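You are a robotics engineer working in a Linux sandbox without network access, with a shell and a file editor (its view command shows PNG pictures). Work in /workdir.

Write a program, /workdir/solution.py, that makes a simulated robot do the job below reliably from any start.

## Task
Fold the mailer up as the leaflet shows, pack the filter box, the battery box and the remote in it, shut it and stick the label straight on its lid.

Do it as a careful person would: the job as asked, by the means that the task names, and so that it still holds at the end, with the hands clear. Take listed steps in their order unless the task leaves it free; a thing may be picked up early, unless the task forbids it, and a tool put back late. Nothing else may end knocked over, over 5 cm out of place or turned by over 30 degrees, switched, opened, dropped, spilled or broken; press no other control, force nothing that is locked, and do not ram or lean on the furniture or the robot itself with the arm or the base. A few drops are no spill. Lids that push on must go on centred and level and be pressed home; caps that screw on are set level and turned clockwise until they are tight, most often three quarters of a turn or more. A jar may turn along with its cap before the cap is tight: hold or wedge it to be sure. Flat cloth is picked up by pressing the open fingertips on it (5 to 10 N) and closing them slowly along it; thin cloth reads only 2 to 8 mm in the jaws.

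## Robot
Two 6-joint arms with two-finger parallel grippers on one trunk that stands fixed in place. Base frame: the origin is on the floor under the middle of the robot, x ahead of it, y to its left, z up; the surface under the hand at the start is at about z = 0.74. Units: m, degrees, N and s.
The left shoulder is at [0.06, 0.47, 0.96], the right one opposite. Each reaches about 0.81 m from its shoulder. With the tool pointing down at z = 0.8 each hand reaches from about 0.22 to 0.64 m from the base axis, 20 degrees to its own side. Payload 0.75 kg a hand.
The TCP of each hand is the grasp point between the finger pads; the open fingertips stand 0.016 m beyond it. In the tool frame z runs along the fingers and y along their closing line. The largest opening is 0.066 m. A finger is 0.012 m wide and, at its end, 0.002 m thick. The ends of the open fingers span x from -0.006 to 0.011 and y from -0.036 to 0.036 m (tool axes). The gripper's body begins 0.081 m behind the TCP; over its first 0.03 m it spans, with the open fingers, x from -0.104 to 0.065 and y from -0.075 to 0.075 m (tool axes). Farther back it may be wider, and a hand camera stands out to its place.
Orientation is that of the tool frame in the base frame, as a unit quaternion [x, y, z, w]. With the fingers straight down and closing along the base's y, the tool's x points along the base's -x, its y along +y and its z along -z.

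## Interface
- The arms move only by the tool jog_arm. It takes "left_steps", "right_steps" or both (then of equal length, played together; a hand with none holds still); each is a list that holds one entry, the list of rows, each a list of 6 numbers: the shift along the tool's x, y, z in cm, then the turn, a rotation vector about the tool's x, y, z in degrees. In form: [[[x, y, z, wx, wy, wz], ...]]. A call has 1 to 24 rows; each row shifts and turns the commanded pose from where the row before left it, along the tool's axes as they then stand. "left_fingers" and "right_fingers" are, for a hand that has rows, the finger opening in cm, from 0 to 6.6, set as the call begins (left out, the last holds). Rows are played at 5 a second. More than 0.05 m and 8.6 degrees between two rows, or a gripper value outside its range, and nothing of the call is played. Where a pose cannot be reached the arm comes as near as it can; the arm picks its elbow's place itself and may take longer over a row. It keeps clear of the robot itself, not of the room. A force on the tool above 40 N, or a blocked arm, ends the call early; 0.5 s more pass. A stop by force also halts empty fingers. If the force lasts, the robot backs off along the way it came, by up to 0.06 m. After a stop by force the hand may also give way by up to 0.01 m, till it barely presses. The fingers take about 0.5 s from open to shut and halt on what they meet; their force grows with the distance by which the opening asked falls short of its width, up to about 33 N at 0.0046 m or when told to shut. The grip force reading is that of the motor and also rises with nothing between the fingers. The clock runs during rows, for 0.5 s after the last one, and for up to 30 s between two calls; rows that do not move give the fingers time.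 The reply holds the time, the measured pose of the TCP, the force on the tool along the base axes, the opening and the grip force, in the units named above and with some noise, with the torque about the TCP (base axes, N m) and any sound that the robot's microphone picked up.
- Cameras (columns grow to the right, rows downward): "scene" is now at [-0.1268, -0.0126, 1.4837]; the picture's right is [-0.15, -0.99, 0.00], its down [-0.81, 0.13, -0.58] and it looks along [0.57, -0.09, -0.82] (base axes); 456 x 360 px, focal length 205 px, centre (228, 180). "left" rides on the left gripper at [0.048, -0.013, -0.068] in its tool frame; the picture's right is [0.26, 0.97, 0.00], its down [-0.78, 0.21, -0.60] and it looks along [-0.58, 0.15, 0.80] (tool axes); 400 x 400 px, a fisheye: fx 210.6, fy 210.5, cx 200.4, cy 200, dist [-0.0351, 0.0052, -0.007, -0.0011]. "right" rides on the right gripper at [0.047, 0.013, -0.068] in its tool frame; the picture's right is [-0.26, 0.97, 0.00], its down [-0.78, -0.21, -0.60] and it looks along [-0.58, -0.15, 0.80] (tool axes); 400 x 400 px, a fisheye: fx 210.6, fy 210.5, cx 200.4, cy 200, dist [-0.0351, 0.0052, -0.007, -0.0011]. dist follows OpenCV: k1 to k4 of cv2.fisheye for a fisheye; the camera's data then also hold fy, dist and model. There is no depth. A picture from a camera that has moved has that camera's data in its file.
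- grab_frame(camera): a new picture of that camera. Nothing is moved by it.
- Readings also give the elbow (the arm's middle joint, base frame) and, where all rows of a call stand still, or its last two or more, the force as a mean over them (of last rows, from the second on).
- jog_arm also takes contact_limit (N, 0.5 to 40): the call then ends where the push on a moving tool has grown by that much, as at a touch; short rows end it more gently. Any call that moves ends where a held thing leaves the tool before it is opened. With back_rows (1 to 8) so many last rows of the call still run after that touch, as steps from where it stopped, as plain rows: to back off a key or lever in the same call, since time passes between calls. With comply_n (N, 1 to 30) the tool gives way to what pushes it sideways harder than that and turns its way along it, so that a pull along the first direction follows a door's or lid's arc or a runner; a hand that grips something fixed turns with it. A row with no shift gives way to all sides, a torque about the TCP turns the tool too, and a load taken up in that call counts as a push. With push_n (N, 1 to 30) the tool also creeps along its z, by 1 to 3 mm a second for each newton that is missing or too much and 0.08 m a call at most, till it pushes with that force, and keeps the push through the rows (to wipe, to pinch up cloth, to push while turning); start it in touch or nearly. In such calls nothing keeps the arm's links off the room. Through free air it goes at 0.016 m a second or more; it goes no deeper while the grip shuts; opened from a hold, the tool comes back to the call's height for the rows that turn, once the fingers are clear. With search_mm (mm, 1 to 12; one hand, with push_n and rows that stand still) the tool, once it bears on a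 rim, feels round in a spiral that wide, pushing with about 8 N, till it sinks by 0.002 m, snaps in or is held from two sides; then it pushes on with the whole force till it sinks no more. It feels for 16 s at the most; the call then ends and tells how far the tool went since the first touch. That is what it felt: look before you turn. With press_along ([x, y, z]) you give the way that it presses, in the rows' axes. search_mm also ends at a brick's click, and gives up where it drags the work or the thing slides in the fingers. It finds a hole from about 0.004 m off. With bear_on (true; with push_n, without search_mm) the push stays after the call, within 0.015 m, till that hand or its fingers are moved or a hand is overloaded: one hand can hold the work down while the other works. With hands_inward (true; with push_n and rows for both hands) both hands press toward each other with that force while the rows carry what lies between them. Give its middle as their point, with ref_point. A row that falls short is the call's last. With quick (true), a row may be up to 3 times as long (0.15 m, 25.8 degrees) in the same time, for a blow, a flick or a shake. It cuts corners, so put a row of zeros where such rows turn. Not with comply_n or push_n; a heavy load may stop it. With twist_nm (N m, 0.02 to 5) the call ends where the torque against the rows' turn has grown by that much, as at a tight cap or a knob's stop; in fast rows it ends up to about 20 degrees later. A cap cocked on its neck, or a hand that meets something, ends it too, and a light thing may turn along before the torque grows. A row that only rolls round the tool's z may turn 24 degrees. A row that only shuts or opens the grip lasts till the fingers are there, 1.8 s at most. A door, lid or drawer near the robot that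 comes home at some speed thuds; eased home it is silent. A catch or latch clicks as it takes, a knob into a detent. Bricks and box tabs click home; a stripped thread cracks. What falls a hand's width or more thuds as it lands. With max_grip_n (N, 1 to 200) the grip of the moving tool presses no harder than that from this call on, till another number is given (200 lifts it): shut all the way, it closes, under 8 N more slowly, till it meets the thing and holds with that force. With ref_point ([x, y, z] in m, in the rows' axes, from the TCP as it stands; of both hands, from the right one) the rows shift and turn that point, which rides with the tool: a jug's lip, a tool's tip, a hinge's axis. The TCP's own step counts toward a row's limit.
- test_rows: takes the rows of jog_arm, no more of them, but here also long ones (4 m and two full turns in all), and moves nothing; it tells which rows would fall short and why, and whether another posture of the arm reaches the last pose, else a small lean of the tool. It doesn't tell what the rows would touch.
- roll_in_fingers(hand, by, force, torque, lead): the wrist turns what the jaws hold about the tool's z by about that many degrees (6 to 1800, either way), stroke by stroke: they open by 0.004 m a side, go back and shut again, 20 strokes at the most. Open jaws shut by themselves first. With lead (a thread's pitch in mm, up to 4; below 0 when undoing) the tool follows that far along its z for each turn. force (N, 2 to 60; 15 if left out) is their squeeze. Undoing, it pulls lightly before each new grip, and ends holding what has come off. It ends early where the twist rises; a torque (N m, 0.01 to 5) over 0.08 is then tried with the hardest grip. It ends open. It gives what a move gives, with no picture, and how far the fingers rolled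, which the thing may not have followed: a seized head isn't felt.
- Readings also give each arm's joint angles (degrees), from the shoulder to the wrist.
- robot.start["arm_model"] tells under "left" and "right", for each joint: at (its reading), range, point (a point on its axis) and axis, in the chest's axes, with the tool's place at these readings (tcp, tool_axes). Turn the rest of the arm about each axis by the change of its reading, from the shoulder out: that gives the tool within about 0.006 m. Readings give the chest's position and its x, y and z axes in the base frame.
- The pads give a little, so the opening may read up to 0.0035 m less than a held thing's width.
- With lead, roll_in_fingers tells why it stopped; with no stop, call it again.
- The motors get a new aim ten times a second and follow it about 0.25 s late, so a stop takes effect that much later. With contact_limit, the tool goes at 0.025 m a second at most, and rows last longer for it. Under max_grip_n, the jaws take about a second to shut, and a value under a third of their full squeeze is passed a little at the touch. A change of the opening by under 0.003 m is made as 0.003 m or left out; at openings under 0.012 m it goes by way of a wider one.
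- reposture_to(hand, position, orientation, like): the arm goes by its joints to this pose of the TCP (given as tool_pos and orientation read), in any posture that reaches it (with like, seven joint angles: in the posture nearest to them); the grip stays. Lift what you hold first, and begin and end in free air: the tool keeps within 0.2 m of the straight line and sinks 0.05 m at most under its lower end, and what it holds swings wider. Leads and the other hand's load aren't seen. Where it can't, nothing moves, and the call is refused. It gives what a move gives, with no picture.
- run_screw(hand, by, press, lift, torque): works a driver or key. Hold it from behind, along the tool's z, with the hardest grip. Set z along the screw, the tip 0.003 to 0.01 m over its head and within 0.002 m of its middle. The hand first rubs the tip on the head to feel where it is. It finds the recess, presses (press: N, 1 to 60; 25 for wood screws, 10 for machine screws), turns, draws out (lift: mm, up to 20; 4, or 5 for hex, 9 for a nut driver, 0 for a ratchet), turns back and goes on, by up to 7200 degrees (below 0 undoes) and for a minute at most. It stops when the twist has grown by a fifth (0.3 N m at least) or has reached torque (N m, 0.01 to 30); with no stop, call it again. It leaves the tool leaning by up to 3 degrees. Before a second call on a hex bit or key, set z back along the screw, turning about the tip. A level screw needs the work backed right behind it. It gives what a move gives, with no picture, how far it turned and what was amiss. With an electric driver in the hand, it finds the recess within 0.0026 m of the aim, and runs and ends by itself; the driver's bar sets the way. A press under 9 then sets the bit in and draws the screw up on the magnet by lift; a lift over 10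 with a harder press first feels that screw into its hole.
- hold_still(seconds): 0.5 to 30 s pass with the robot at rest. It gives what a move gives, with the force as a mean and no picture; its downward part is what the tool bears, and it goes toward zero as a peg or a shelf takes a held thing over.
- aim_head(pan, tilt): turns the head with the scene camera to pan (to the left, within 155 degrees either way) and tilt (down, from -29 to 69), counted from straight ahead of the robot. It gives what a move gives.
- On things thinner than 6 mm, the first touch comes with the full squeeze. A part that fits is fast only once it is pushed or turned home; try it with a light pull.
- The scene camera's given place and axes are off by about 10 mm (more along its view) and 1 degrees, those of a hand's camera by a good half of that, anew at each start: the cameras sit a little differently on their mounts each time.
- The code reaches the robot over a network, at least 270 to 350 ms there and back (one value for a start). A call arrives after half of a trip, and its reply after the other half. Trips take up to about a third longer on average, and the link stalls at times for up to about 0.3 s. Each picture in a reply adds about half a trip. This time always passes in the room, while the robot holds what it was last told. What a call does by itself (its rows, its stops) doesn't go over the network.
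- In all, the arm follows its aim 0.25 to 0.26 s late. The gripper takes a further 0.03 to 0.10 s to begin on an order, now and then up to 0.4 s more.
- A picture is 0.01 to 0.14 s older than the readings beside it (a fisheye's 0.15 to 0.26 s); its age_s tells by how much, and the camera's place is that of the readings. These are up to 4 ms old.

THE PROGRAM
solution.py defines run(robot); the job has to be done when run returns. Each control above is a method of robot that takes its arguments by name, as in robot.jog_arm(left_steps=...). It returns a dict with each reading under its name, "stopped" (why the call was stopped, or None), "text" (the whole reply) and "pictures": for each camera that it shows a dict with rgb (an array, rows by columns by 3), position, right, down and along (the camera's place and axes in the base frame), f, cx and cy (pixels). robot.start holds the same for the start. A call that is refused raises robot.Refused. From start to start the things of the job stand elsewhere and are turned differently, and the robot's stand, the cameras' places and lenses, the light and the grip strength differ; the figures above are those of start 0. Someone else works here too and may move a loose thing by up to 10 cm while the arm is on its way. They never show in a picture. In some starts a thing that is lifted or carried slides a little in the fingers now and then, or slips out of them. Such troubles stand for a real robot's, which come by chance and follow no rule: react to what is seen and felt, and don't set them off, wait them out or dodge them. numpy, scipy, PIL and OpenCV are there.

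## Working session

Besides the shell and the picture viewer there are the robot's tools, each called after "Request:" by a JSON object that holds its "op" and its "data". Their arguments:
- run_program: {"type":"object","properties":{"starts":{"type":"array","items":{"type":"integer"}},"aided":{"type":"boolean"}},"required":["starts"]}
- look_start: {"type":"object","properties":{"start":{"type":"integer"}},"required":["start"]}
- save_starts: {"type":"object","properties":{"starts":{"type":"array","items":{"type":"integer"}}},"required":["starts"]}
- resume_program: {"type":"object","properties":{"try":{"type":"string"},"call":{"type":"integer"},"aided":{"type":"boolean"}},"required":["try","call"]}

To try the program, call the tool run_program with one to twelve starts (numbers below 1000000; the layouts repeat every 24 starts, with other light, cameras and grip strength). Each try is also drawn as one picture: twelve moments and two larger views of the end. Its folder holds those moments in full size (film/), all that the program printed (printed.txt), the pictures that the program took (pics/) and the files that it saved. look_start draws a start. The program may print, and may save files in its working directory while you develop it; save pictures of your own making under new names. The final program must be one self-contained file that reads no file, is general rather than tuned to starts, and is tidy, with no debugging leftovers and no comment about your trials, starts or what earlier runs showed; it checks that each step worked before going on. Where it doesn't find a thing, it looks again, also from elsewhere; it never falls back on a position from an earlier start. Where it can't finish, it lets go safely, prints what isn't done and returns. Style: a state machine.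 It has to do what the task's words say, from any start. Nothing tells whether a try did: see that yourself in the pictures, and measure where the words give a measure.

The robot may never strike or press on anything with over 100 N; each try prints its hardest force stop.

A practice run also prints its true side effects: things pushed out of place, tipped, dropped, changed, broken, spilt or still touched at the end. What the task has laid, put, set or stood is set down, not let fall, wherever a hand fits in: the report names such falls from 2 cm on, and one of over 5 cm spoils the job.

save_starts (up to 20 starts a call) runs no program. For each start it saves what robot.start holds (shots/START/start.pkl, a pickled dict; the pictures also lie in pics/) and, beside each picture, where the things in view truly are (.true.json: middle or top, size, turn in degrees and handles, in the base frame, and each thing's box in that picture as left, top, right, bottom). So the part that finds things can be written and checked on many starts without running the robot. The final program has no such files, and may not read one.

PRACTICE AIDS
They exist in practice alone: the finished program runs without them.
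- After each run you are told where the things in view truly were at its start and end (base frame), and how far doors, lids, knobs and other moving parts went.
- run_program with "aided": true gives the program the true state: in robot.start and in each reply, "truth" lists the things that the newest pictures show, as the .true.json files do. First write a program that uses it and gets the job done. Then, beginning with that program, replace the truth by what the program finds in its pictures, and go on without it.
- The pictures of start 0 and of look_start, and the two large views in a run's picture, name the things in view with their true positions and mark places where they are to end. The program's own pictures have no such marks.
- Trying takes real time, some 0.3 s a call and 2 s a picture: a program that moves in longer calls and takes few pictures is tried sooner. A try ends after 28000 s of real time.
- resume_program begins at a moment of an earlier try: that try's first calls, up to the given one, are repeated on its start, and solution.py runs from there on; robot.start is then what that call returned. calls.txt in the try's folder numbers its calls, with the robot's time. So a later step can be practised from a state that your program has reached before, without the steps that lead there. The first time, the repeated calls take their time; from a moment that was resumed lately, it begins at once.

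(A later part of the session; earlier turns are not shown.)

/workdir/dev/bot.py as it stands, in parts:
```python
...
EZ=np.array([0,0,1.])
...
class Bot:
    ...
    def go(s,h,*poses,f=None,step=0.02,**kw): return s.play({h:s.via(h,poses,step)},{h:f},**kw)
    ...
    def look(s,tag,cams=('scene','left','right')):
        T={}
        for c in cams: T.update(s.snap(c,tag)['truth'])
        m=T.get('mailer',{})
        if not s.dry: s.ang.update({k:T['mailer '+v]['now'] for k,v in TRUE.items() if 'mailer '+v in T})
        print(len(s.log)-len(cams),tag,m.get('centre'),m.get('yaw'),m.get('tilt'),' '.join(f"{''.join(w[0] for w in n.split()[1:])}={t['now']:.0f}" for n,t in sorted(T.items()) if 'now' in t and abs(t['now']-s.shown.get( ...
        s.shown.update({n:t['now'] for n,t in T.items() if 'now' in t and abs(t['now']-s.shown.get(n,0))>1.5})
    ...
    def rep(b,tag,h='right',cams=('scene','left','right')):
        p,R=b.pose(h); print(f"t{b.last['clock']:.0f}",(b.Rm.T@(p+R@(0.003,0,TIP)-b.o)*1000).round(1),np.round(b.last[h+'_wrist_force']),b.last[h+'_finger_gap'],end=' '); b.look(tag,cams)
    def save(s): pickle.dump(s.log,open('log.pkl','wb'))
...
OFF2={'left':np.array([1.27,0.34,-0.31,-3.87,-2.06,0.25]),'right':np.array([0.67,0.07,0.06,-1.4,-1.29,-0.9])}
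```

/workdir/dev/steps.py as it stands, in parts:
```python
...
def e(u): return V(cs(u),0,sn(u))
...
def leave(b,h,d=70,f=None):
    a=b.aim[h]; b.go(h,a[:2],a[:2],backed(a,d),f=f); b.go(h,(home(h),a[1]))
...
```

```bash
cd /workdir && cat dev/bot.py dev/steps.py
```

```text
from mailer import *
EZ=np.array([0,0,1.])
import pickle,time,sys
W0=np.array([.16,.4,.28,.14,.2,.18]); W1=np.array([0,.1,.05,0,0,0]); SAG=np.array([.3,.17,.10,.5,.3,.5])
Z3=np.zeros(3)
def cs(u): return np.cos(np.radians(u))
def sn(u): return np.sin(np.radians(u))
def Fo(a): return a[2] if len(a)>2 else Z3
TIP=0.016
class Bot:
    def __init__(s,robot,off):
        s.r=robot; s.last=robot.start; s.off=off
        s.log=[]; s.shown={}; s.moves=[]; s.truth={t['name']:t for t in robot.start.get('truth',[])}; s.cmd={}; s.dir={}; s.aim={}; s.tau={h:np.zeros(6) for h in HANDS}
        for h in HANDS:
            s.sync(h); s.aim[h]=s.pose(h); s.dir[h]=np.zeros(6)
        s.dry=False; s.ang={}; s.snap('scene'); s.setframe(); s.dry=type(robot).__name__=='Fake'
        s.free=(); s.mute=False
        if s.dry: robot.off=off; robot.bot=s
    def sync(s,h):
        q=s.q(h); p,R=fk(h,q-SAG*grav(h,q))[:2]
        s.last=s.r.reposture_to(hand=h,position=list(p),orientation=list(Rot.from_matrix(R).as_quat()),like=s.last[h+'_joint angles']); s.cmd[h]=(p,R)
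    def need(s,n,lo): assert s.dry or s.ang[n]>lo,n
    def setframe(s):
        if s.dry: return
        T=s.truth; s.o=np.array(T['mailer']['centre'][:2]+[0.7415]); s.Rm=rz(T['mailer']['yaw']+90)
    def W(s,p,R,tip=(0.003,0,TIP),F=Z3):
        R=s.Rm@R; return (s.o+s.Rm@np.array(p)/1000-R@tip,R,s.Rm@F)
    def read(s,h): return np.array(s.last[h+'_tool_pos']),Rot.from_quat(s.last[h+'_orientation']).as_matrix()
    def q(s,h):
        q=np.delete(s.last[h+'_joint angles'],2); ax,pt,p,R=axes(h,q); J=np.radians(np.cross(ax,p-pt).T)
        return q+np.linalg.pinv(J)@(s.read(h)[0]-p)
    def pose(s,h): return fk(h,s.q(h)+s.off[h])[:2]
    def line(s,a,b,step=0.02,ang=5,n=None):
        rv=rotvec(a[1].T@b[1]); d=np.asarray(b[0])-a[0]
        n=n or int(max(np.linalg.norm(d)/step,np.linalg.norm(rv)/ang,np.linalg.norm(Fo(a)-Fo(b))/3))+1
        return [(a[0]+d*i/n,a[1]@turn(rv*i/n),Fo(a)+(Fo(b)-Fo(a))*i/n) for i in range(1,n+1)]
    def play(s,paths,fingers={},quiet=True,**kw):
        n=max(len(p) for p in paths.values()); C={}; worst=0
        for h,p in paths.items():
            p=list(p)+[p[-1]]*(n-len(p)); q0=s.q(h); C[h]=[]
            for i,x in enumerate(p):
                q,err=(x[3],0) if len(x)>3 else follow(h,q0+s.off[h],*x[:2]); worst=max(worst,err)
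                q=q-s.off[h]; ax,pt,pp,RR=axes(h,q); tau=np.cross(ax,pp+RR[:,2]*TIP-pt)@Fo(x); g=grav(h,q)-tau; d=q-q0+0.05*(tau-s.tau[h]); s.tau[h]=tau
                s.dir[h]=np.clip(s.dir[h]+d/0.03,-1,1); ff=s.dir[h]*(W0+W1*abs(g))-SAG*g
                if i==0: C[h].append(q0+ff)
                C[h].append(q+ff); q0=q
            s.aim[h]=p[-1][:3]
        m=np.max([[max(abs(u-v).max()/10,np.linalg.norm(rotvec(fk(h,u)[1].T@fk(h,v)[1]))/7) for u,v in zip(c,c[1:])] for h,c in C.items()],0).astype(int)+1
        C={h:[fk(h,q)[:2] for q in [c[0]]+[q for u,v,j in zip(c,c[1:],m) for q in np.linspace(u,v,j+1)[1:]]] for h,c in C.items()}; n=m.sum()
        k=0
        if worst>3: print('   turned off by',round(worst),file=sys.stderr if s.dry and not s.mute else sys.stdout)
        while k<=n:
            a=dict(kw)
            for h,p in C.items():
                rows=[]; c=s.cmd[h]
                for x in p[k:k+24]:
                    rows.append([float(v) for v in [*(c[1].T@(x[0]-c[0])*100),*rotvec(c[1].T@x[1])]]); c=x
                s.cmd[h]=c; a[h+'_steps']=[rows]
                if fingers.get(h) is not None: a[h+'_fingers']=fingers[h]
            r=s.last=s.r.jog_arm(**a)
            extra=[l for l in r['text'].split('\n') if not l.startswith(('clock','left_','right_','chest','head','left joints','right joints'))]
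            if extra: print('   !',extra)
            if r['stopped'] or 'out of reach' in r['text']:
                for h in paths: s.sync(h)
                if 'left the tool' not in r['text']: raise Exception('stopped')
                k+=max(int(r['text'].split('stopped in row ')[1].split()[0])-2,0)
            else: k+=24
        if not quiet:
            for h in paths: s.report(h)
        return r
    def report(s,h):
        pm,Rm=s.pose(h); p,R=s.aim[h][:2]; r=s.last
        print(f"t{r['clock']} {h[0]} tip",(s.Rm.T@(pm+Rm[:,2]*TIP-s.o)*1000).round(1),'err',(s.Rm.T@(pm-p)*1000).round(1),'q',s.q(h).round(0),'F',r[h+'_wrist_force'],'gap',r[h+'_finger_gap'])
    def swing(s,h,b,f=None,flip=None,**kw):
        a=s.aim[h]; qa=s.q(h)+s.off[h]; qb=ik(h,*b[:2])
        if qb is None: raise Exception(f'unreachable {b[0]}')
        qf=ik(h,*b[:2],flip=True)
        if flip or flip is None and (abs(qb[3])>125 or abs(qb[5])>175): qb=qf
        if qa[4]*qb[4]<0:
            q=qb-s.off[h]; p,R=fk(h,q)[:2]; s.last=s.r.reposture_to(hand=h,position=list(p),orientation=list(Rot.from_matrix(R).as_quat()),like=list(np.insert(q,2,0))); s.cmd[h]=(p,R)
            return s.play({h:[b]},{h:f})
        def at(t):
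            q=qa+(qb-qa)*t
            for _ in range(4):
                ax,pt,p,R=axes(h,q); q[:3]+=np.degrees(np.linalg.solve(np.cross(ax,p-pt)[:3].T,a[0]+(b[0]-a[0])*t-p))
            return (*fk(h,q)[:2],Z3,q)
        n=int(np.abs(qb-qa).max()/8)+2
        while True:
            path=[at(t) for t in np.linspace(0,1,n)]
            if all(len(s.line(u,v))==1 for u,v in zip(path,path[1:])): break
            n+=2
        return s.play({h:path[1:]},{h:f},**kw)
    def via(s,h,poses,step):
        path=[]; a=s.aim[h]
        for x in poses: path+=s.line(a,x,step); a=x
        return path
    def go(s,h,*poses,f=None,step=0.02,**kw): return s.play({h:s.via(h,poses,step)},{h:f},**kw)
    def both(s,l,r,f=None,step=0.02,**kw):
        P={h:[] for h in HANDS}; a=[s.aim[h] for h in HANDS]
        for x in zip(l,r):
            n=max(len(s.line(a[i],x[i],step)) for i in (0,1))
            for i in (0,1): P[HANDS[i]]+=s.line(a[i],x[i],n=n)
            a=x
        return s.play(P,{h:f for h in HANDS},**kw)
    def snap(s,c,tag=''):
        r=s.r.grab_frame(camera=c); pic=dict(r['pictures'][c]); pic['cam']=c; pic['tag']=tag
        pic['state']={k:v for k,v in s.last.items() if k not in('pictures','truth','text','arm_model')}
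        pic['truth']={t['name']:t for t in r.get('truth',[])}; s.truth.update(pic['truth'])
        s.log.append(pic); return pic
    def look(s,tag,cams=('scene','left','right')):
        T={}
        for c in cams: T.update(s.snap(c,tag)['truth'])
        m=T.get('mailer',{})
        if not s.dry: s.ang.update({k:T['mailer '+v]['now'] for k,v in TRUE.items() if 'mailer '+v in T})
        print(len(s.log)-len(cams),tag,m.get('centre'),m.get('yaw'),m.get('tilt'),' '.join(f"{''.join(w[0] for w in n.split()[1:])}={t['now']:.0f}" for n,t in sorted(T.items()) if 'now' in t and abs(t['now']-s.shown.get(n,0))>1.5))
        s.shown.update({n:t['now'] for n,t in T.items() if 'now' in t and abs(t['now']-s.shown.get(n,0))>1.5})
    def drag(b,x,y,a):
        W=b.W; a0=np.degrees(np.arctan2(b.Rm[1,0],b.Rm[0,0]))
        L=tool(-70,20,-90); R=tool(70,20,90); F=(0,0,-5)
        b.swing('left',W([0,95,60],L),f=0); b.swing('right',W([0,-95,60],R),f=0)
        b.both([W([0,95,10],L)],[W([0,-95,10],R)]); b.both([W([0,95,2],L),W([0,95,2],L,F=F)],[W([0,-95,2],R),W([0,-95,2],R,F=F)],step=0.004,quiet=False)
        o0=b.o.copy(); l=[];r=[]
        for t in np.linspace(0,1,8)[1:]:
            b.o=o0+(np.array([x,y,0.7415])-o0)*t; b.Rm=rz(a0+(a-a0)*t); l.append(W([0,95,2],L,F=F)); r.append(W([0,-95,2],R,F=F))
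        b.both(l,r,step=0.005,quiet=False)
        b.both([W([0,95,2],L),W([0,95,60],L)],[W([0,-95,2],R),W([0,-95,60],R)]); b.look('dragged'); b.setframe()
    def rep(b,tag,h='right',cams=('scene','left','right')):
        p,R=b.pose(h); print(f"t{b.last['clock']:.0f}",(b.Rm.T@(p+R@(0.003,0,TIP)-b.o)*1000).round(1),np.round(b.last[h+'_wrist_force']),b.last[h+'_finger_gap'],end=' '); b.look(tag,cams)
    def save(s): pickle.dump(s.log,open('log.pkl','wb'))
OFF5={'left':np.array([-0.33,0.15,-0.1,0.95,-2.87,1.45]),'right':np.array([1.39,0.28,-0.1,-4.76,0.69,-0.12])}
def tool(az,tilt,roll=0):
    """points toward azimuth az, tilt from straight down; roll 0: camera underneath, closing line level"""
    return rz(az)@ry(-tilt)@DOWN@rz(roll)
OFF11={'left':np.array([0.16,-0.14,0,-0.31,-2.85,0.58]),'right':np.array([-0.86,-0.35,0.01,3.05,-0.04,-0.52])}
OFF2={'left':np.array([1.27,0.34,-0.31,-3.87,-2.06,0.25]),'right':np.array([0.67,0.07,0.06,-1.4,-1.29,-0.9])}
from bot import *
EX=np.array([1.,0,0]); EY=np.array([0,1.,0])
def V(*a): return np.array(a,float)
def e(u): return V(cs(u),0,sn(u))
def start(b):
    b.go('right',(np.array([0.33,-0.25,1.0]),DOWN))
    b.drag(0.405,-0.02,-3)
def front(b):
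    W=b.W; rep=b.rep
    HR=tool(-90,45,-90); hp=V(-20,65,2.5)
    b.go('left',W(hp+EZ*40,HR))
    t=(0.003,0.034,TIP); N=18
    P=lambda u,z=1.5,dn=0: W([-49,-70,z],tool(0,2.3-u,90),t,F=-EZ*dn)
    b.swing('right',P(0,25),f=6.6); b.go('right',P(0,5),P(0),P(0,dn=N),step=0.004)
    b.go('right',*[P(0,dn=N)]*6,f=0,max_grip_n=11); rep('shut',cams=['left'])
    b.go('right',*[P(u,dn=N) for u in range(3,46,3)]); rep('lift',cams=['left'])
    b.go('left',W(hp+EZ*5,HR)); b.go('left',W(hp,HR),W(hp,HR,F=-EZ*8),step=0.004)
    b.go('right',P(45),P(45,20),P(10,60),f=6.6,max_grip_n=200); rep('rel',cams=['left'])
    b.go('left',W(hp,HR),W(hp+EZ*20,HR)); rep('free'); b.setframe()
    R=tool(78,40,90); H=V(-51.5,-45,0); hp=V(32,-35,2.5)
    b.swing('right',W([-110,-60,70],R),f=0)
    b.go('left',W(hp+EZ*15,HR)); b.go('left',W(hp,HR),W(hp,HR,F=-EZ*14),step=0.004)
    b.go('right',W([-124,-45,30],R),W([-122,-45,4],R))
    U=range(17,96,6)
    arc=lambda u: W(H+e(180-u)*62+V(-3,0,-15),R,F=EX*5*cs(u))
    b.both([W(hp,HR,F=-EZ*14-EX*3) for u in U],[arc(u) for u in U],step=0.005); rep('90')
    over=lambda u: W(H+e(180-u)*45+e(270-u)*(2.5+4*sn(u)),R)
    last=100
    for top,wait in ((140,0),(140,10),(160,0),(170,0)):
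        b.go('right',*[over(u) for u in range(last,top+1,10)],step=0.006)
        if wait: b.r.hold_still(seconds=wait)
        rep(f'over{top}',cams=['right','left'])
        b.go('right',*[over(u) for u in range(top,49,-10)],step=0.01); rep('rel',cams=['right','left']); last=60
    b.go('right',W([-100,-60,100],R)); b.go('left',W(hp,HR),W(hp+EZ*20,HR),W([20,120,100],HR)); rep('front'); b.setframe()
def about(b,p,R,pivot,Q,F=Z3,shift=Z3,tip=(0.003,0,TIP)):
    pivot=V(*pivot); return b.W(pivot+Q@(V(*p)-pivot)+shift,Q@R,tip,F=F)
def handle(h,wall,z=32,y=45,tilt=30,roll=180):
    s=SIDE[h]; Q=ry(wall-90); R=Q@tool(-90*s,tilt,roll)
    return V(-51.5,0,0)+Q@V(0,s*y,32)-R[:,2]*(z-32),R
def on(b,panel,ang,p,R,F=Z3,tip=(0.003,0,TIP)):
    Q,t=place(ang)[panel]; return b.W(Q@V(*p)+t,Q@R,tip,F=F)
def other(h): return 'left' if h=='right' else 'right'
def home(h): return V(0.33,0.24*SIDE[h],0.90)
def backed(a,d): return (a[0]-a[1][:,2]*d/1000,a[1])
def leave(b,h,d=70,f=None):
    a=b.aim[h]; b.go(h,a[:2],a[:2],backed(a,d),f=f); b.go(h,(home(h),a[1]))
def come(b,h,a,d=70,f=None,flip=None):
    b.swing(h,(home(h),a[1]),f=f,flip=flip); b.go(h,backed(a,d)); b.go(h,a,step=0.01)
def press(b,h,p=(12,45),N=14):
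    s=SIDE[h]; R=tool(-60*s,35,0); p=V(p[0],p[1]*s,2.5); come(b,h,b.W(p+EZ*12,R),100,0); b.go(h,b.W(p,R),b.W(p,R,F=-EZ*N),step=0.004)
def up(b,h,d=(0,0,90),f=None):
    a=b.aim[h]; b.go(h,a[:2],a[:2],(a[0]+b.Rm@V(*d)/1000,a[1]),f=f)
def Hd(b,h,lift=0,roll=0,N=0,wall=86):
    s=SIDE[h]; return about(b,*handle(h,wall,36,45,22,180),(-51.5,45*s,0),rx(-roll*s),shift=EZ*lift,F=-EZ*N)
def grab(b,h):
    b.free=('front',); come(b,h,Hd(b,h,wall=80),60,3.5); b.go(h,Hd(b,h),Hd(b,h),f=0)
def back(b):
    W=b.W; rep=lambda t: b.rep(t,'left',['scene','left']); b.ang['front']=84; n='left back ear'
    grab(b,'right'); b.o[0]=0.365; b.Rm=rz(5); b.go('right',Hd(b,'right',24,6),step=0.01)
    R=tool(-115,90,-90); R0=rx(45)@R
    S=lambda y: W((88,y,38),R0)
    come(b,'left',S(165),30,6.6,True); rep('tilted')
    G=lambda u,z=0,tip=TIPV: on(b,n,{'back':u,n:np.interp(u,[0,65,115,141],[45,0,0,-25])},(88,100,0),R,tip=tip)
    b.go('left',S(96),step=0.01); rep('under'); b.free=('front','left back ear','left wing')
    b.go('left',*[S(96)]*3,f=0); rep('shut'); assert b.dry or b.last['left_finger_gap']>0.001
    b.both([G(10)],[Hd(b,'right')]); rep('down')
    b.go('left',*[G(u) for u in range(15,46,5)]); rep('b45')
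    b.go('left',*[G(u) for u in range(50,91,5)]); rep('b90'); b.ang['back']=90; leave(b,'right',70,3); rep('alone'); b.ang['back']=0
    b.go('left',*[G(u) for u in range(95,121,5)]); rep('b120')
    b.go('left',*[G(u) for u in range(123,145,3)]); b.r.hold_still(seconds=6); rep('b144')
    b.go('left',*[G(u) for u in range(136,83,-4)]); rep('b84')
    b.ang['back']=84; leave(b,'left',f=3); rep('rel'); b.setframe()
def measure(b,h='left'):
    s=SIDE[h]; grab(b,other(h)); n=f'{h} front ear'; b.free=(n,'front')
    P=lambda u,r=88: on(b,n,{'front':86,n:u},(-r,s*116,0),ry(-90)@tool(-90*s,0,0))
    for r in (135,88):
        come(b,h,P(0,r),40,3); b.go(h,P(0,r),P(0,r),f=0.4)
        for u in (5,10,20,30,45,60,60,90,120,120,110,90,70,50):
            b.go(h,P(u,r)); t=b.last[h+'_wrist_torque']; f=b.last[h+'_wrist_force']; b.last=b.r.hold_still(seconds=2); p,R=b.pose(h)
            print(u,t,f,b.last[h+'_wrist_torque'][2],((p-b.aim[h][0])*1000).round(1),rotvec(R@b.aim[h][1].T).round(2))
        b.look('m',[h]); leave(b,h,50,1.5)
def ears(b,h):
    W=b.W; s=SIDE[h]; rep=lambda t: b.rep(t,h,[h]); grab(b,other(h)); b.go(other(h),Hd(b,other(h),N=6)); b.look('held'); b.setframe()
    def pinch(k,R,z):
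        P=lambda d,y: W((k*(53-d),s*y,z),R)
        b.go(h,P(5,60),step=0.006); rep('in'); b.go(h,*[P(2,60)]*5,f=0,max_grip_n=12); b.r.hold_still(seconds=4); rep('pinch')
        b.go(h,P(5,60),P(5,60),f=3.3,max_grip_n=200); b.go(h,P(5,110),step=0.01); rep('rel'); b.need(n,86); leave(b,h); b.ang[n]=98
    n=f'{h} front ear'; b.free=(n,'front'); R=tool(-90*s,48,0)
    P=lambda u: W((-(53-30*sn(u)+6*cs(u))-17,s*(85+30*cs(u)+5*sn(u)),18),R)
    come(b,h,P(-30),70,3.3); b.go(h,*[P(u) for u in range(-20,91,10)]); rep('s90'); b.need(n,60); pinch(-1,R,18)
    n=f'{h} back ear'; b.free=(n,'front')
    P=lambda u: on(b,n,{'back':84,n:u},(85,s*112,0),ry(90)@tool(-90*s,60,0)); u0=int(max(b.ang.get(n,0),0))
    come(b,h,P(u0),55,5,True); b.go(h,P(u0),P(u0),f=0); assert b.dry or b.last[h+'_finger_gap']>0.001
    b.go(h,*[P(u) for u in range(u0,76,5)]); b.r.hold_still(seconds=4); rep('e75')
    b.go(h,*[P(u) for u in range(65,39,-5)]); leave(b,h,55,1.6); b.ang[n]=42; rep('rel')
    R=tool(-90*s,58,0); come(b,h,W((48,s*135,22),R),30,3.3); pinch(1,R,22); b.free=('front',)
def side(b,h):
    W=b.W; s=SIDE[h]; o=other(h); rep=lambda t: b.rep(t,h,[h,o])
    b.go(o,Hd(b,o,20,5),step=0.01)
    R=tool(-80*s,42,0)
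    come(b,h,W((0,s*235,8),R),50,0); rep('tilted')
    b.go(h,W((0,s*208,4),R),step=0.01)
    A=lambda u: W((0,s*(88.2+112*cs(u)+3*sn(u)),112*sn(u)-3*cs(u)),R)
    b.go(h,A(10)); b.go(o,Hd(b,o),Hd(b,o,N=8,wall=89),step=0.01); rep('held')
    b.go(h,*[A(u) for u in range(15,46,5)]); rep('a45'); b.go(h,*[A(u) for u in range(50,91,5)]); rep('a90'); b.need(h+' outer',70)
    B=lambda u: W((0,s*(88.2-49*sn(u)+3*cs(u)),63+49*cs(u)+3*sn(u)),R)
    b.go(h,*[B(u) for u in range(10,51,10)]); rep('b50'); b.go(h,*[B(u) for u in range(60,101,10)]); b.r.hold_still(seconds=4); rep('b100')
    leave(b,h); rep('rel')
def roll(b,h):
    W=b.W; s=SIDE[h]; o=other(h); rep=lambda t: b.rep(t,h,[h,o]); b.free=('front','ear')
    R=tool(0,18,180); sg=-s*np.sign(R[1,1]); P=lambda y,z,g=66,F=Z3: W((0,s*y,z),R,(0.003,sg*g/2000,TIP),F=F)
    come(b,h,P(125,110),50,6.6)
    b.go(h,P(110,105),P(70,100),P(50,85),step=0.01); rep('r0')
    B=lambda u: P(81.4-46*cs(u)-2*sn(u),63-46*sn(u)+2*cs(u))
    b.go(h,*[B(u) for u in range(-20,1,10)]); rep('r0')
    for top in (30,60,80): b.go(h,*[B(u) for u in range(top-20,top+1,5)]); rep(f'r{top}')
    b.go(h,P(60,22)); b.go(h,P(52,22),P(52,22),f=2.0); rep('g20')
    for g in (1.2,0.8,0): b.go(h,P(52,22),P(52,22),f=g,max_grip_n=20); rep(f'g{g}')
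    b.go(h,P(52,22),f=3,max_grip_n=200); leave(b,h); rep('rel')
```

```bash
cd /workdir && cat dev/mailer.py dev/kin.py dev/mk solution.py; cat dev/o; cat dev/show.py
```

```text
from kin import *
def mirror(half): return half+[(x,-y) for x,y in half[::-1]]
# name: parent, hinge point, outward direction, outline (flat, mm)
PANELS={'base':(None,(0,0),(1,0),mirror([(-51.5,88.2),(51.5,88.2)])),
 'front':('base',(-51.5,0),(-1,0),mirror([(-114,85),(-51.5,85)])),
 'back':('base',(51.5,0),(1,0),mirror([(51.5,85),(114.3,85)])),
 'lid':('back',(114.3,0),(1,0),mirror([(114.3,77.3),(213.8,77.3)])),
 'tuck':('lid',(213.8,0),(1,0),mirror([(213.8,71.7),(251.5,71.7),(263.8,66.2),(270.2,53.7)]))}
for h,s in SIDE.items():
    for n,par,y,pts in [('front ear','front',85,[(-112,85),(-110.7,107),(-96.4,132),(-57,132),(-55,85)]),
        ('back ear','back',85,[(55,85),(57,132),(96.4,132),(110.7,107),(112,85)]),
        ('outer','base',88.2,[(-52.7,88.2),(-52.7,151.3),(52.7,151.3),(52.7,88.2)]),
        ('top',h+' outer',151.3,[(-48.8,151.3),(-48.8,158.1),(48.8,158.1),(48.8,151.3)]),
        ('inner',h+' top',158.1,[(-48.5,158.1),(-45.5,219),(45.5,219),(48.5,158.1)]),
        ('wing','lid',77.3,[(117,77.3),(119.8,90.8),(127.3,103.2),(142.1,117.9),(159.8,130.2),(188.6,130.2),(207,77.3)])]:
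        PANELS[f'{h} {n}']=(par,(0,s*y),(0,s),[(x,s*v) for x,v in pts][::s])
TRUE={'front':'front wall','back':'back wall','lid':'lid','tuck':'tuck flap'}
for h in HANDS: TRUE.update({f'{h} {a}':f'{h} {b}' for a,b in [('front ear','front ear'),('back ear','back ear'),('outer','outer wall'),('top','wall top'),('inner','inner wall'),('wing','lid wing')]})
def place(angles):
    T={}
    for n,(par,H,d,_) in PANELS.items():
        R0,t0=T[par] if par else (np.eye(3),np.zeros(3)); H=np.array([*H,0.])
        R=turn(np.array([d[1],-d[0],0.])*angles.get(n,0)); T[n]=(R0@R,t0+R0@(H-R@H))
    return T
import numpy as np
from scipy.spatial.transform import Rotation as Rot
np.set_printoptions(precision=3,suppress=True,linewidth=200)
HANDS=('left','right')
SIDE={'left':1,'right':-1}
DOWN=np.diag([-1.,1,-1])
def rx(a):
    c,s=np.cos(np.radians(a)),np.sin(np.radians(a)); return np.array([[1,0,0],[0,c,-s],[0,s,c]])
def ry(a):
    c,s=np.cos(np.radians(a)),np.sin(np.radians(a)); return np.array([[c,0,s],[0,1,0],[-s,0,c]])
def rz(a):
    c,s=np.cos(np.radians(a)),np.sin(np.radians(a)); return np.array([[c,-s,0],[s,c,0],[0,0,1]])
def unit(v):
    v=np.asarray(v,float); return v/np.linalg.norm(v)
def rotvec(R): return np.degrees(Rot.from_matrix(R).as_rotvec())
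def turn(v): return Rot.from_rotvec(np.radians(v)).as_matrix()
UP,FORE,HAND=0.3058,0.3,0.1998
R0=np.array([[0,0,1.],[0,1,0],[-1,0,0]])
LO=np.array([-175,-104,2,-175,-105,-175]); HI=np.array([175,70,178,175,126,175])
def shoulder(h): return np.array([0.06,0.47*SIDE[h],0.96])
def fk(h,q):
    s=-SIDE[h]
    A=rz(s*q[0]); e=shoulder(h)+A@ry(q[1]-78.77)@[UP,0,0]; B=A@ry(q[1]+q[2]-90); w=e+B@[FORE,0,0]
    R=B@rx(s*q[3])@ry(q[4])@rx(s*q[5])@R0
    return w+R[:,2]*HAND,R,e,w
def ik(h,p,R,flip=False):
    s=-SIDE[h]; d=np.asarray(p)-R[:,2]*HAND-shoulder(h)
    a=np.degrees(np.arctan2(d[1],d[0])); D=np.linalg.norm(d)
    if D>UP+FORE: return None
    el=np.degrees(np.arcsin(d[2]/D))
    e1=el+np.degrees(np.arccos((UP**2+D*D-FORE**2)/(2*UP*D))); e2=el-np.degrees(np.arccos((FORE**2+D*D-UP**2)/(2*FORE*D)))
    q2=78.77-e1; q3=90-q2-e2
    M=(rz(a)@ry(-e2)).T@R@R0.T
    sg=-1 if flip else 1
    q5=sg*np.degrees(np.arccos(np.clip(M[0,0],-1,1)))
    q4=np.degrees(np.arctan2(sg*M[1,0],-sg*M[2,0])); q6=np.degrees(np.arctan2(sg*M[0,1],sg*M[0,2]))
    return np.array([s*a,q2,q3,s*q4,q5,s*q6])
def frame(z,x):
    z=unit(z); x=np.asarray(x,float); x=unit(x-z*(x@z)); return np.column_stack([x,np.cross(z,x),z])
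def axes(h,q):
    s=-SIDE[h]; A=rz(s*q[0]); B=A@ry(q[1]+q[2]-90); C=B@rx(s*q[3]); p,R,e,w=fk(h,q); sh=shoulder(h)
    return np.array([[0,0,s],A[:,1],A[:,1],s*B[:,0],C[:,1],s*R[:,2]]),np.array([sh,sh,e,w,w,w]),p,R
def grav(h,q):
    ax,pt,p,R=axes(h,q); sh,e,w=pt[0],pt[2],pt[3]
    M=[(1,0.8,sh+(e-sh)*0.68),(2,0.32,e+(w-e)*0.35),(3,0.41,e+(w-e)*0.84),(4,0.11,w+R[:,2]*0.047),(5,0.65,w+R[:,2]*0.1-R[:,0]*0.01)]
    return np.array([sum(ax[j]@np.cross(c-pt[j],[0,0,-9.81*m]) for k,m,c in M if k>=j) for j in range(6)])
QLO=np.array([-170,-100,38,-168,-100,-168]); QHI=np.array([170,67,170,168,120,168]); TIPV=np.array([0.003,0,0.016])
def follow(h,q0,p,R):
    q=np.array(q0,float); goal=p+R@TIPV; bound=np.zeros(6,bool)
    for _ in range(12):
        ax,pt,pp,RR=axes(h,q); tip=pp+RR@TIPV; bound|=(q<QLO)|(q>QHI)
        J=np.vstack([np.cross(ax,tip-pt).T*300,ax.T,np.eye(6)*0.08,np.diag(bound*100.)])
        e=np.r_[np.degrees(goal-tip)*300,rotvec(R@RR.T),(q0-q)*0.08,bound*100*(np.where(q-QLO<QHI-q,QLO,QHI)-q)]
        d=np.linalg.lstsq(J,e,rcond=None)[0]; q+=d*min(1,15/(abs(d).max()+1e-9))
        if abs(d).max()<0.003 and not ((q<QLO-.1)|(q>QHI+.1)).any(): break
    return q,np.linalg.norm(e[3:6])
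#!/bin/bash
# mk "dry prefix" "body"
cat > /workdir/solution.py <<F
import sys; sys.path.insert(0,'/workdir/dev')
from steps import *
def run(robot):
    sys.stdout=open("out.txt","w",buffering=1)
    b=Bot(robot,OFF2)
    try:
        if b.dry: b.mute=True; start(b); front(b); $1; b.mute=False
        $2
    except Exception as e:
        if b.dry: raise
        import traceback; print([f.lineno for f in traceback.extract_tb(e.__traceback__)],repr(e)); b.look('err')
    finally: b.save()
F
python /workdir/dev/dry.py 2
import sys; sys.path.insert(0,'/workdir/dev')
from steps import *
def run(robot):
    sys.stdout=open("out.txt","w",buffering=1)
    b=Bot(robot,OFF2)
    try:
        if b.dry: b.mute=True; start(b); front(b); back(b); b.mute=False
        b.ang.update(front=84,back=82); b.ang['left back ear']=15; ears(b,'left'); side(b,'left'); roll(b,'left')
    except Exception as e:
        if b.dry: raise
        import traceback; print([f.lineno for f in traceback.extract_tb(e.__traceback__)],repr(e)); b.look('err')
    finally: b.save()
#!/bin/bash
d=$(ls -d /workdir/runs/* | tail -1); grep -v ' tip \[' $d/out.txt; tail -1 $d/calls.txt
[ -n "$1" ] && python /workdir/dev/show.py - "$1" ${2:-3} ${3:-1}
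exit 0
import sys,pickle,glob,numpy as np,cv2
# usage: show.py run idx,idx,... cols scale
run=sys.argv[1]
d=sorted(glob.glob('/workdir/runs/*'))[-1] if run=='-' else glob.glob(f'/workdir/runs/{int(run):03d}_*')[0]
L=pickle.load(open(d+'/log.pkl','rb'))
idx=range(len(L)) if sys.argv[2]=='all' else eval('['+sys.argv[2]+']')
cols=int(sys.argv[3]); sc=float(sys.argv[4]); S=int(400*sc)
ims=[]
for i in idx:
    p=L[i]; im=p['rgb'][...,::-1]
    if p['cam']!='scene': im=im[::-1,::-1]
    else: im=im[80:280,128:328]
    im=cv2.resize(np.ascontiguousarray(im),(S,S),interpolation=cv2.INTER_CUBIC)
    im=(255*(im/255.)**0.75).astype(np.uint8)
    cv2.putText(im,f"{i} {p['cam'][0]} {p['tag']}",(5,18),0,0.55,(0,0,255),2); ims.append(im)
while len(ims)%cols: ims.append(ims[0]*0)
cv2.imwrite('/workdir/viz/a.png',np.vstack([np.hstack(ims[i:i+cols]) for i in range(0,len(ims),cols)]))
```

```bash
cd /workdir && cat runs/035_start2/out.txt | tail -50; ls runs/035_start2; tail -30 runs/035_start2/calls.txt | cut -c1-200; ls tools pics start0 start0/pics; cat shots/2/pics/*scene*.true.json | head -c 6000
```

```text
1 held [0.357, -0.022, 0.742] -87.0 0 bw=77 fw=87
t245 [-41.1  91.6  15.9] [-7. 10.  6.] 0.0328 4 s90 [0.358, -0.023, 0.742] -87.0 0 lfe=88
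t248 [-47.1  60.9  17.3] [-5.  9.  7.] 0.0328 5 in [0.358, -0.023, 0.742] -87.0 0 lfe=157
t251 [-48.8  61.2  17.2] [ 8. -8. -5.] 0.0061 6 pinch [0.354, -0.021, 0.742] -85.0 0 lfe=172
t259 [-48.5 109.9  15.1] [  7.  -7. -11.] 0.0331 7 rel [0.355, -0.022, 0.741] -86.0 0 lfe=102
t284 [32.  95.2 34.6] [-2. 11.  6.] 0.0017 8 e75 [0.354, -0.022, 0.742] -85.0 0 bw=85 lbe=74
t297 [ -7.4 252.7 145.8] [ 10.  -6. -10.] 0.0157 9 rel [0.355, -0.022, 0.741] -86.0 0 bw=80
t310 [51.3 62.9 20.3] [-7.  9.  7.] 0.0331 10 in [0.36, -0.026, 0.742] -89.0 0 bw=86 lbe=128
t313 [57.7 63.  20.5] [-5.  9.  7.] 0.0058 11 pinch [0.357, -0.025, 0.741] -88.0 0 bw=91 lbe=172 llw=-7 l=-2
t322 [ 47.9 110.5  19.1] [  9.  -6. -12.] 0.0331 12 rel [0.357, -0.025, 0.742] -87.0 0 bw=80 lbe=101 llw=1
t335 [  0.2 235.    8.1] [-8.  5.  6.] 0.0 13 tilted [0.355, -0.024, 0.76] -89.0 10 bw=78 fw=78 row=3
t340 [ -0.  201.1  14.9] [-0.  3. -9.] 0.0 15 held [0.356, -0.025, 0.741] -89.0 0 fw=89 liw=9 low=14 lwt=10 row=1
t344 [ -0.7 170.1  74.3] [  2.   3. -10.] 0.0 17 a45 [0.356, -0.025, 0.742] -89.0 0 low=41
t347 [  1.3  92.5 110.8] [-8.  8.  4.] 0.0 19 a90 [0.356, -0.025, 0.741] -89.0 0 liw=6 low=85 lwt=7
t350 [ 0.4 53.3 96.6] [-9. 11.  5.] 0.0 21 b50 [0.357, -0.025, 0.741] -90.0 0 liw=14 low=91 lwt=35
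t353 [-0.1 38.8 60. ] [-4.  5.  8.] 0.0 23 b100 [0.357, -0.025, 0.741] -90.0 0 lbe=99 liw=34 lwt=74
t364 [-13.  252.9 143.2] [10. -6. -6.] 0.0 25 rel [0.357, -0.024, 0.741] -89.0 0 lbe=93 liw=18
t380 [-0.1 82.  84.8] [-7. 14.  2.] 0.0661 27 r0 [0.357, -0.024, 0.741] -89.0 0 liw=23 low=82 lwt=58
t382 [ 1.1 66.1 65.7] [-2.  8.  4.] 0.0661 29 r0 [0.357, -0.024, 0.741] -89.0 0 liw=31 low=90 lwt=64
t385 [ 1.8 72.9 41.2] [ 0. -2.  6.] 0.0661 31 r30 [0.357, -0.024, 0.741] -89.0 0 liw=52 lwt=72
t388 [ 1.1 87.7 25.3] [  8. -16.  -4.] 0.0661 33 r60 [0.357, -0.024, 0.741] -89.0 0 lbe=89 lfe=95 liw=80 lwt=68
t391 [  0.7 100.3  18.9] [  8. -17.  -6.] 0.0661 35 r80 [0.356, -0.023, 0.741] -89.0 0 lfe=92 liw=100 lwt=64
t395 [-0.7 82.2 22. ] [-4.  7.  7.] 0.0197 37 g20 [0.355, -0.022, 0.741] -89.0 0 lfe=89 liw=106 lwt=61
t397 [ 0.8 84.6 21.7] [ 4. -8. -6.] 0.013 39 g1.2 [0.356, -0.022, 0.742] -89.0 0 liw=113
t400 [ 0.5 86.4 21.5] [ 3. -4. -6.] 0.009 41 g0.8 [0.356, -0.022, 0.742] -89.0 0 liw=120 lwt=59
t402 [ 0.6 86.4 21.8] [ 1.  0. -6.] 0.0084 43 g0 [0.356, -0.022, 0.742] -89.0 0 
t410 [ -5.9 262.4 140.5] [  8. -10.  -2.] 0.0302 45 rel [0.355, -0.022, 0.741] -89.0 0 
calls.txt
film
film.png
log.pkl
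out.txt
pics
printed.txt
solution.py
206 382.0 s jog_arm
207 382.3 s grab_frame
208 382.7 s grab_frame
209 385.1 s jog_arm
210 385.5 s grab_frame
211 385.9 s grab_frame
212 388.0 s jog_arm
213 388.3 s grab_frame
214 388.8 s grab_frame
215 390.9 s jog_arm
216 391.2 s grab_frame
217 391.7 s grab_frame
218 393.0 s jog_arm
219 394.9 s jog_arm
220 395.3 s grab_frame
221 395.7 s grab_frame
222 397.3 s jog_arm
223 397.6 s grab_frame
224 398.0 s grab_frame
225 400.0 s jog_arm
226 400.3 s grab_frame
227 400.8 s grab_frame
228 402.3 s jog_arm
229 402.6 s grab_frame
230 403.0 s grab_frame
231 404.5 s jog_arm
232 406.7 s jog_arm
233 409.7 s jog_arm
234 410.0 s grab_frame
235 410.4 s grab_frame
pics:

start0:
pics

start0/pics:
000_left.json
000_left.png
000_right.json
000_right.png
000_scene.json
000_scene.png

tools:
{"time_s": 0.0, "things": [{"name": "mailer", "centre": [0.347, 0.01, 0.741], "size": [0.176, 0.103, 0.003], "yaw": -69.0, "tilt": 0, "foot_top_z": [0.74, 0.743], "box": [201, 140, 246, 171]}, {"name": "filter box", "centre": [0.444, 0.343, 0.756], "size": [0.058, 0.05, 0.016], "yaw": 108.0, "tilt": 0, "foot_top_z": [0.748, 0.764], "box": [142, 129, 157, 143]}, {"name": "mailer inside", "top": [0.351, 0.011, 0.743], "size": [0.132, 0.076], "yaw": -69.0}, {"name": "battery box", "centre": [0.368, 0.319, 0.756], "size": [0.056, 0.036, 0.017], "yaw": 115.0, "tilt": 0, "foot_top_z": [0.748, 0.765], "box": [145, 143, 160, 156]}, {"name": "remote", "centre": [0.518, 0.367, 0.756], "size": [0.054, 0.038, 0.017], "yaw": 102.0, "tilt": 0, "foot_top_z": [0.748, 0.765], "box": [141, 119, 153, 128]}, {"name": "label", "centre": [0.389, -0.322, 0.815], "size": [0.09, 0.07, 0.0], "yaw": -76.0, "tilt": 0, "foot_top_z": [0.815, 0.816], "box": [289, 127, 316, 144]}, {"name": "order board",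 "centre": [0.449, 0.345, 0.744], "size": [0.14, 0.26, 0.008], "yaw": 108.0, "tilt": 0, "foot_top_z": [0.74, 0.748], "box": [132, 113, 171, 164]}, {"name": "mailer left lid wing", "centre": [0.465, 0.162, 0.741], "handles": [[0.466, 0.187, 0.741]], "moves": "turns", "axis": [0.93, 0.36, 0.0], "pivot": [0.472, 0.14, 0.741], "now": 0.0, "shut_open": [90.0, 0.0], "box": [183, 126, 198, 141]}, {"name": "mailer left back ear", "centre": [0.385, 0.139, 0.741], "handles": [[0.375, 0.154, 0.741]], "moves": "turns", "axis": [0.93, 0.36, 0.0], "pivot": [0.395, 0.119, 0.741], "now": 0.0, "shut_open": [90.0, 0.0], "box": [188, 141, 201, 154]}, {"name": "mailer front wall", "centre": [0.27, -0.02, 0.741], "moves": "turns", "axis": [-0.36, 0.93, 0.0], "pivot": [0.299, -0.009, 0.741], "now": 0.0, "shut_open": [90.0, 0.0], "box": [209, 158, 252, 180]}, {"name": "mailer left inner wall", "centre": [0.28, 0.186, 0.741], "handles": [[0.271, 0.208, 0.741]], "moves": "turns", "axis": [0.93, 0.36, 0.0], "pivot": [0.291, 0.157, 0.741], "now": -0.0, "shut_open": [90.0, 0.0], "box": [172, 157, 192, 180]}, {"name": "mailer left front ear", "centre": [0.233, 0.081, 0.741], "handles": [[0.23, 0.098, 0.741]], "moves": "turns", "axis": [0.93, 0.36, 0.0], "pivot": [0.239, 0.059, 0.741], "now": -0.0, "shut_open": [90.0, 0.0], "box": [198, 171, 212, 180]}, {"name": "mailer left wall top", "centre": [0.292, 0.154, 0.741], "moves": "turns", "axis": [0.93, 0.36, 0.0], "pivot": [0.293, 0.151, 0.741], "now": -0.0, "shut_open": [90.0, 0.0], "box": [185, 157, 193, 176]}, {"name": "mailer right front ear", "centre": [0.309, -0.12, 0.741], "handles": [[0.319, -0.134, 0.741]], "moves": "turns", "axis": [-0.93, -0.36, 0.0], "pivot": [0.299, -0.099, 0.741], "now": -0.0, "shut_open": [90.0, 0.0], "box": [246, 155, 260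, 169]}, {"name": "mailer left outer wall", "centre": [0.304, 0.122, 0.741], "moves": "turns", "axis": [0.93, 0.36, 0.0], "pivot": [0.316, 0.092, 0.741], "now": -0.0, "shut_open": [90.0, 0.0], "box": [186, 152, 208, 176]}, {"name": "mailer right outer wall", "centre": [0.39, -0.102, 0.741], "moves": "turns", "axis": [-0.93, -0.36, 0.0], "pivot": [0.379, -0.073, 0.741], "now": -0.0, "shut_open": [90.0, 0.0], "box": [237, 136, 259, 158]}]}
```

View /workdir/start0/pics/000_scene.png

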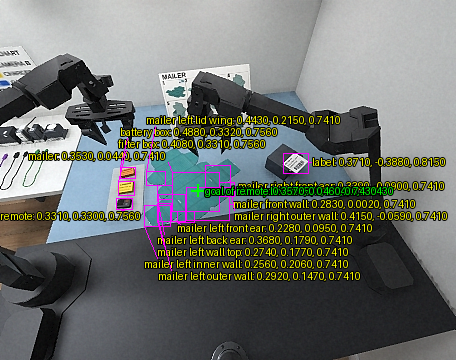

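```bash
cd /workdir && cat > dev/mq <<'EOF'
#!/bin/bash
# mq  < body   (no dry run)
{ cat <<F
import sys; sys.path.insert(0,'/workdir/dev')
from steps import *
def run(robot):
    sys.stdout=open("out.txt","w",buffering=1)
    b=Bot(robot,OFF2)
    try: body(b)
    except Exception as e:
        import traceback; print([f.lineno for f in traceback.extract_tb(e.__traceback__)],repr(e)); b.look('err')
    finally: b.save()
def body(b):
    W=b.W
F
sed 's/^/    /'; } > /workdir/solution.py
EOF
chmod +x dev/mq; dev/mq <<'EOF'
h='left'; rep=lambda t: b.rep(t,h,['left','right'])
rep('start'); p,R=b.aim[h][:2]
for N in (8,14,20,26):
    b.go(h,(p-EZ*0.002,R,-EZ*N),(p-EZ*0.002,R,-EZ*N),f=0,max_grip_n=10); rep(f'N{N}')
b.go(h,(p,R),(p,R),f=3,max_grip_n=200); rep('open'); leave(b,h); b.look('rel')
EOF
```

```text
(no output)
```

Request:
{"op": "resume_program", "data": {"try": "035_start2", "call": 230, "aided": true}}

```text
start 2: the program ran to its end; ended at 426 s after 25 calls; force stops 0; side effects: spares mailer front is still touched; picture: runs/036_start2/film.png
truly, at the start (base frame, m): mailer middle [0.347, 0.01, 0.741], turned -69.0 degrees; filter box middle [0.444, 0.343, 0.756], turned 108.0 degrees; mailer inside top [0.351, 0.011, 0.743], turned -69.0 degrees; battery box middle [0.368, 0.319, 0.756], turned 115.0 degrees; remote middle [0.518, 0.367, 0.756], turned 102.0 degrees; label middle [0.389, -0.322, 0.815], turned -76.0 degrees; order board middle [0.449, 0.345, 0.744], turned 108.0 degrees; mailer left lid wing middle [0.465, 0.162, 0.741], turned to 0.0 degrees (shut 90.0, open 0.0); mailer left back ear middle [0.385, 0.139, 0.741], turned to 0.0 degrees (shut 90.0, open 0.0); mailer front wall middle [0.27, -0.02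, 0.741], turned to 0.0 degrees (shut 90.0, open 0.0); mailer left inner wall middle [0.28, 0.186, 0.741], turned to -0.0 degrees (shut 90.0, open 0.0); mailer left front ear middle [0.233, 0.081, 0.741], turned to -0.0 degrees (shut 90.0, open 0.0); mailer left wall top middle [0.292, 0.154, 0.741], turned to -0.0 degrees (shut 90.0, open 0.0); mailer right front ear middle [0.309, -0.12, 0.741], turned to -0.0 degrees (shut 90.0, open 0.0); mailer left outer wall middle [0.304, 0.122, 0.741], turned to -0.0 degrees (shut 90.0, open 0.0); mailer right outer wall middle [0.39, -0.102, 0.741], turned to -0.0 degrees (shut 90.0, open 0.0)
truly, at the end (base frame, m): mailer middle [0.356, -0.023, 0.742], turned -88.0 degrees; filter box middle [0.444, 0.343, 0.756], turned 108.0 degrees; mailer inside top [0.36, -0.023, 0.744], turned -88.0 degrees; battery box middle [0.368, 0.319, 0.756], turned 115.0 degrees; remote middle [0.518, 0.367, 0.756], turned 102.0 degrees; label middle [0.389, -0.322, 0.815], turned -76.0 degrees; mailer right front ear middle [0.307, -0.132, 0.772], turned to -0.9 degrees (shut 90.0, open 0.0); mailer front wall middle [0.304, -0.024, 0.774], turned to 89.6 degrees (shut 90.0, open 0.0); mailer right outer wall middle [0.359, -0.143, 0.742], turned to 0.6 degrees (shut 90.0, open 0.0); mailer right wall top middle [0.36, -0.178, 0.742], turned to 0.7 degrees (shut 90.0, open 0.0); mailer right back ear middle [0.425, -0.129, 0.767], turned to -1.1 degrees (shut 90.0, open 0.0); mailer back wall middle [0.423, -0.021, 0.77], turned to 61.2 degrees (shut 90.0, open 0.0); mailer left front ear middle [0.325, 0.061, 0.773], turned to 89.5 degrees (shut 90.0, open 0.0); mailer right inner wall middle [0.361, -0.211, 0.743], turned to 0.5 degrees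 (shut 90.0, open 0.0); mailer left wall top middle [0.353, 0.109, 0.792], turned to 33.5 degrees (shut 90.0, open 0.0); mailer left inner wall middle [0.353, 0.083, 0.81], turned to 70.7 degrees (shut 90.0, open 0.0)
truly, parts that move: mailer left lid wing turns from 90 (shut) to 0 (open) degrees: 0 at the start, 0 to 0.2 on the way, 0.2 at the end; mailer left back ear turns from 90 (shut) to 0 (open) degrees: 0 at the start, -1.5 to 92.5 on the way, 63.7 at the end; mailer front wall turns from 90 (shut) to 0 (open) degrees: 0 at the start, 0 to 90.2 on the way, 89.6 at the end; mailer left inner wall turns from 90 (shut) to 0 (open) degrees: -0 at the start, -0 to 121.1 on the way, 70.7 at the end; mailer left front ear turns from 90 (shut) to 0 (open) degrees: -0 at the start, -1.1 to 172 on the way, 89.5 at the end; mailer left wall top turns from 90 (shut) to 0 (open) degrees: -0 at the start, -0 to 60.5 on the way, 33.5 at the end; mailer right front ear turns from 90 (shut) to 0 (open) degrees: -0 at the start, -1.1 to -0 on the way, -0.9 at the end; mailer left outer wall turns from 90 (shut) to 0 (open) degrees: -0 at the start, -0.2 to 90.7 on the way, 48.3 at the end
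```

```bash
cd /workdir && dev/o "1,2,9,10" 4 0.9
```

```text
t404 [-1.3 86.6 21.5] [ 4. -7. -1.] 0.0081 1 start [0.357, -0.024, 0.742] -89.0 0 bw=60 fw=90 lbe=90 lfe=90 liw=120 low=90 lwt=59
t407 [-1.3 86.4 21.1] [ 2. -7. 15.] 0.0081 3 N8 [0.357, -0.024, 0.742] -89.0 0 
t409 [-1.2 86.4 21.1] [-1. -2. 11.] 0.0081 5 N14 [0.357, -0.024, 0.742] -89.0 0 
t412 [-1.1 86.4 21.1] [ 2. -6. 18.] 0.0081 7 N20 [0.357, -0.024, 0.742] -89.0 0 
t415 [-1.  86.5 20.6] [ 0. -2. 24.] 0.0081 9 N26 [0.357, -0.024, 0.742] -89.0 0 
t419 [-0.4 87.1 19.6] [-1. -0. -9.] 0.0304 11 open [0.355, -0.023, 0.742] -88.0 0 liw=114 lwt=52
13 rel [0.356, -0.023, 0.742] -88.0 0 liw=71 lwt=34
255 426.0 s grab_frame
```

View /workdir/viz/a.png

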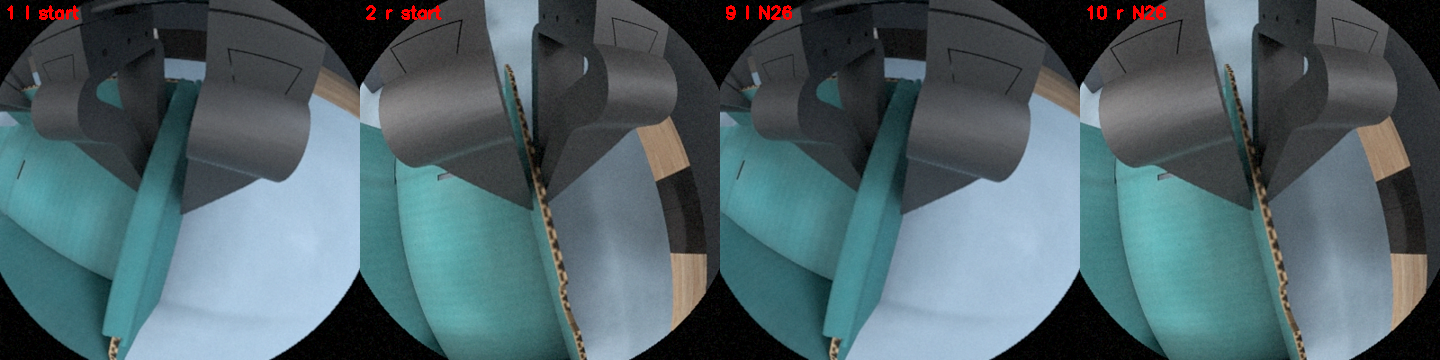

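```bash
cd /workdir && python -c "
import pickle
L=pickle.load(open('runs/035_start2/log.pkl','rb'))
for i,p in enumerate(L):
    T=p['truth']
    print(i,p['cam'],p['tag'],{k[7:]:T[k]['now'] for k in ('mailer back wall','mailer lid','mailer left back ear','mailer left lid wing') if k in T}, len(T))
" | awk 'NR>12'; python dev/show.py 35 "24,26,28,30,34,38,42,46" 4 0.9
```

```text
12 left rel {'back wall': 80.0, 'left back ear': 100.9, 'left lid wing': 0.9} 16
13 left tilted {'back wall': 77.8, 'lid': -1.0} 16
14 right tilted {'back wall': 77.8, 'lid': -1.0} 16
15 left held {'back wall': 76.7, 'left back ear': 100.9} 16
16 right held {'back wall': 76.7, 'left back ear': 100.9} 16
17 left a45 {'back wall': 76.7, 'left back ear': 100.9, 'left lid wing': 0.9} 16
18 right a45 {'back wall': 76.7, 'left back ear': 100.9, 'left lid wing': 0.9} 16
19 left a90 {'back wall': 76.7, 'lid': -0.9, 'left back ear': 100.9, 'left lid wing': 0.9} 16
20 right a90 {'back wall': 76.7, 'lid': -0.9, 'left back ear': 100.9, 'left lid wing': 0.9} 16
21 left b50 {'back wall': 76.7, 'lid': -0.9, 'left back ear': 100.9, 'left lid wing': 0.9} 16
22 right b50 {'back wall': 76.7, 'lid': -0.9, 'left back ear': 100.9, 'left lid wing': 0.9} 16
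23 left b100 {'back wall': 76.7, 'lid': -0.9, 'left back ear': 98.8, 'left lid wing': 0.9} 16
24 right b100 {'back wall': 76.7, 'lid': -0.9, 'left back ear': 98.7, 'left lid wing': 0.9} 16
25 left rel {'back wall': 76.6, 'lid': -0.9, 'left back ear': 92.8} 16
26 right rel {'back wall': 76.6, 'lid': -0.9, 'left back ear': 92.8} 16
27 left r0 {'left back ear': 92.8, 'left lid wing': 0.9} 16
28 right r0 {'left back ear': 92.8, 'left lid wing': 0.9} 16
29 left r0 {'back wall': 76.6, 'lid': -0.9, 'left back ear': 93.5, 'left lid wing': 0.9} 16
30 right r0 {'back wall': 76.6, 'lid': -0.9, 'left back ear': 93.6, 'left lid wing': 0.9} 16
31 left r30 {'back wall': 76.7, 'left back ear': 93.0, 'left lid wing': 0.9} 16
32 right r30 {'back wall': 76.8, 'left back ear': 92.9, 'left lid wing': 0.9} 16
33 left r60 {'back wall': 76.8, 'left back ear': 89.0, 'left lid wing': 0.9} 16
34 right r60 {'back wall': 76.9, 'left back ear': 89.0, 'left lid wing': 0.9} 16
35 left r80 {'back wall': 77.0, 'left back ear': 89.1, 'left lid wing': 0.9} 16
36 right r80 {'back wall': 77.1, 'left back ear': 89.2, 'left lid wing': 0.9} 16
37 left g20 {'back wall': 77.4, 'left back ear': 89.3, 'left lid wing': 0.8} 16
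38 right g20 {'back wall': 77.4, 'left back ear': 89.3, 'left lid wing': 0.8} 16
39 left g1.2 {'back wall': 77.7, 'left back ear': 89.9, 'left lid wing': 0.8} 16
40 right g1.2 {'back wall': 77.8, 'left back ear': 89.9, 'left lid wing': 0.8} 16
41 left g0.8 {'back wall': 78.3, 'left back ear': 90.0, 'left lid wing': 0.8} 16
42 right g0.8 {'back wall': 78.3, 'left back ear': 90.0, 'left lid wing': 0.8} 16
43 left g0 {'back wall': 78.6, 'left back ear': 90.0, 'left lid wing': 0.8} 16
44 right g0 {'back wall': 78.6, 'left back ear': 90.0, 'left lid wing': 0.8} 16
45 left rel {'back wall': 78.6, 'lid': -0.9} 16
46 right rel {'back wall': 78.6, 'lid': -0.9} 16
```

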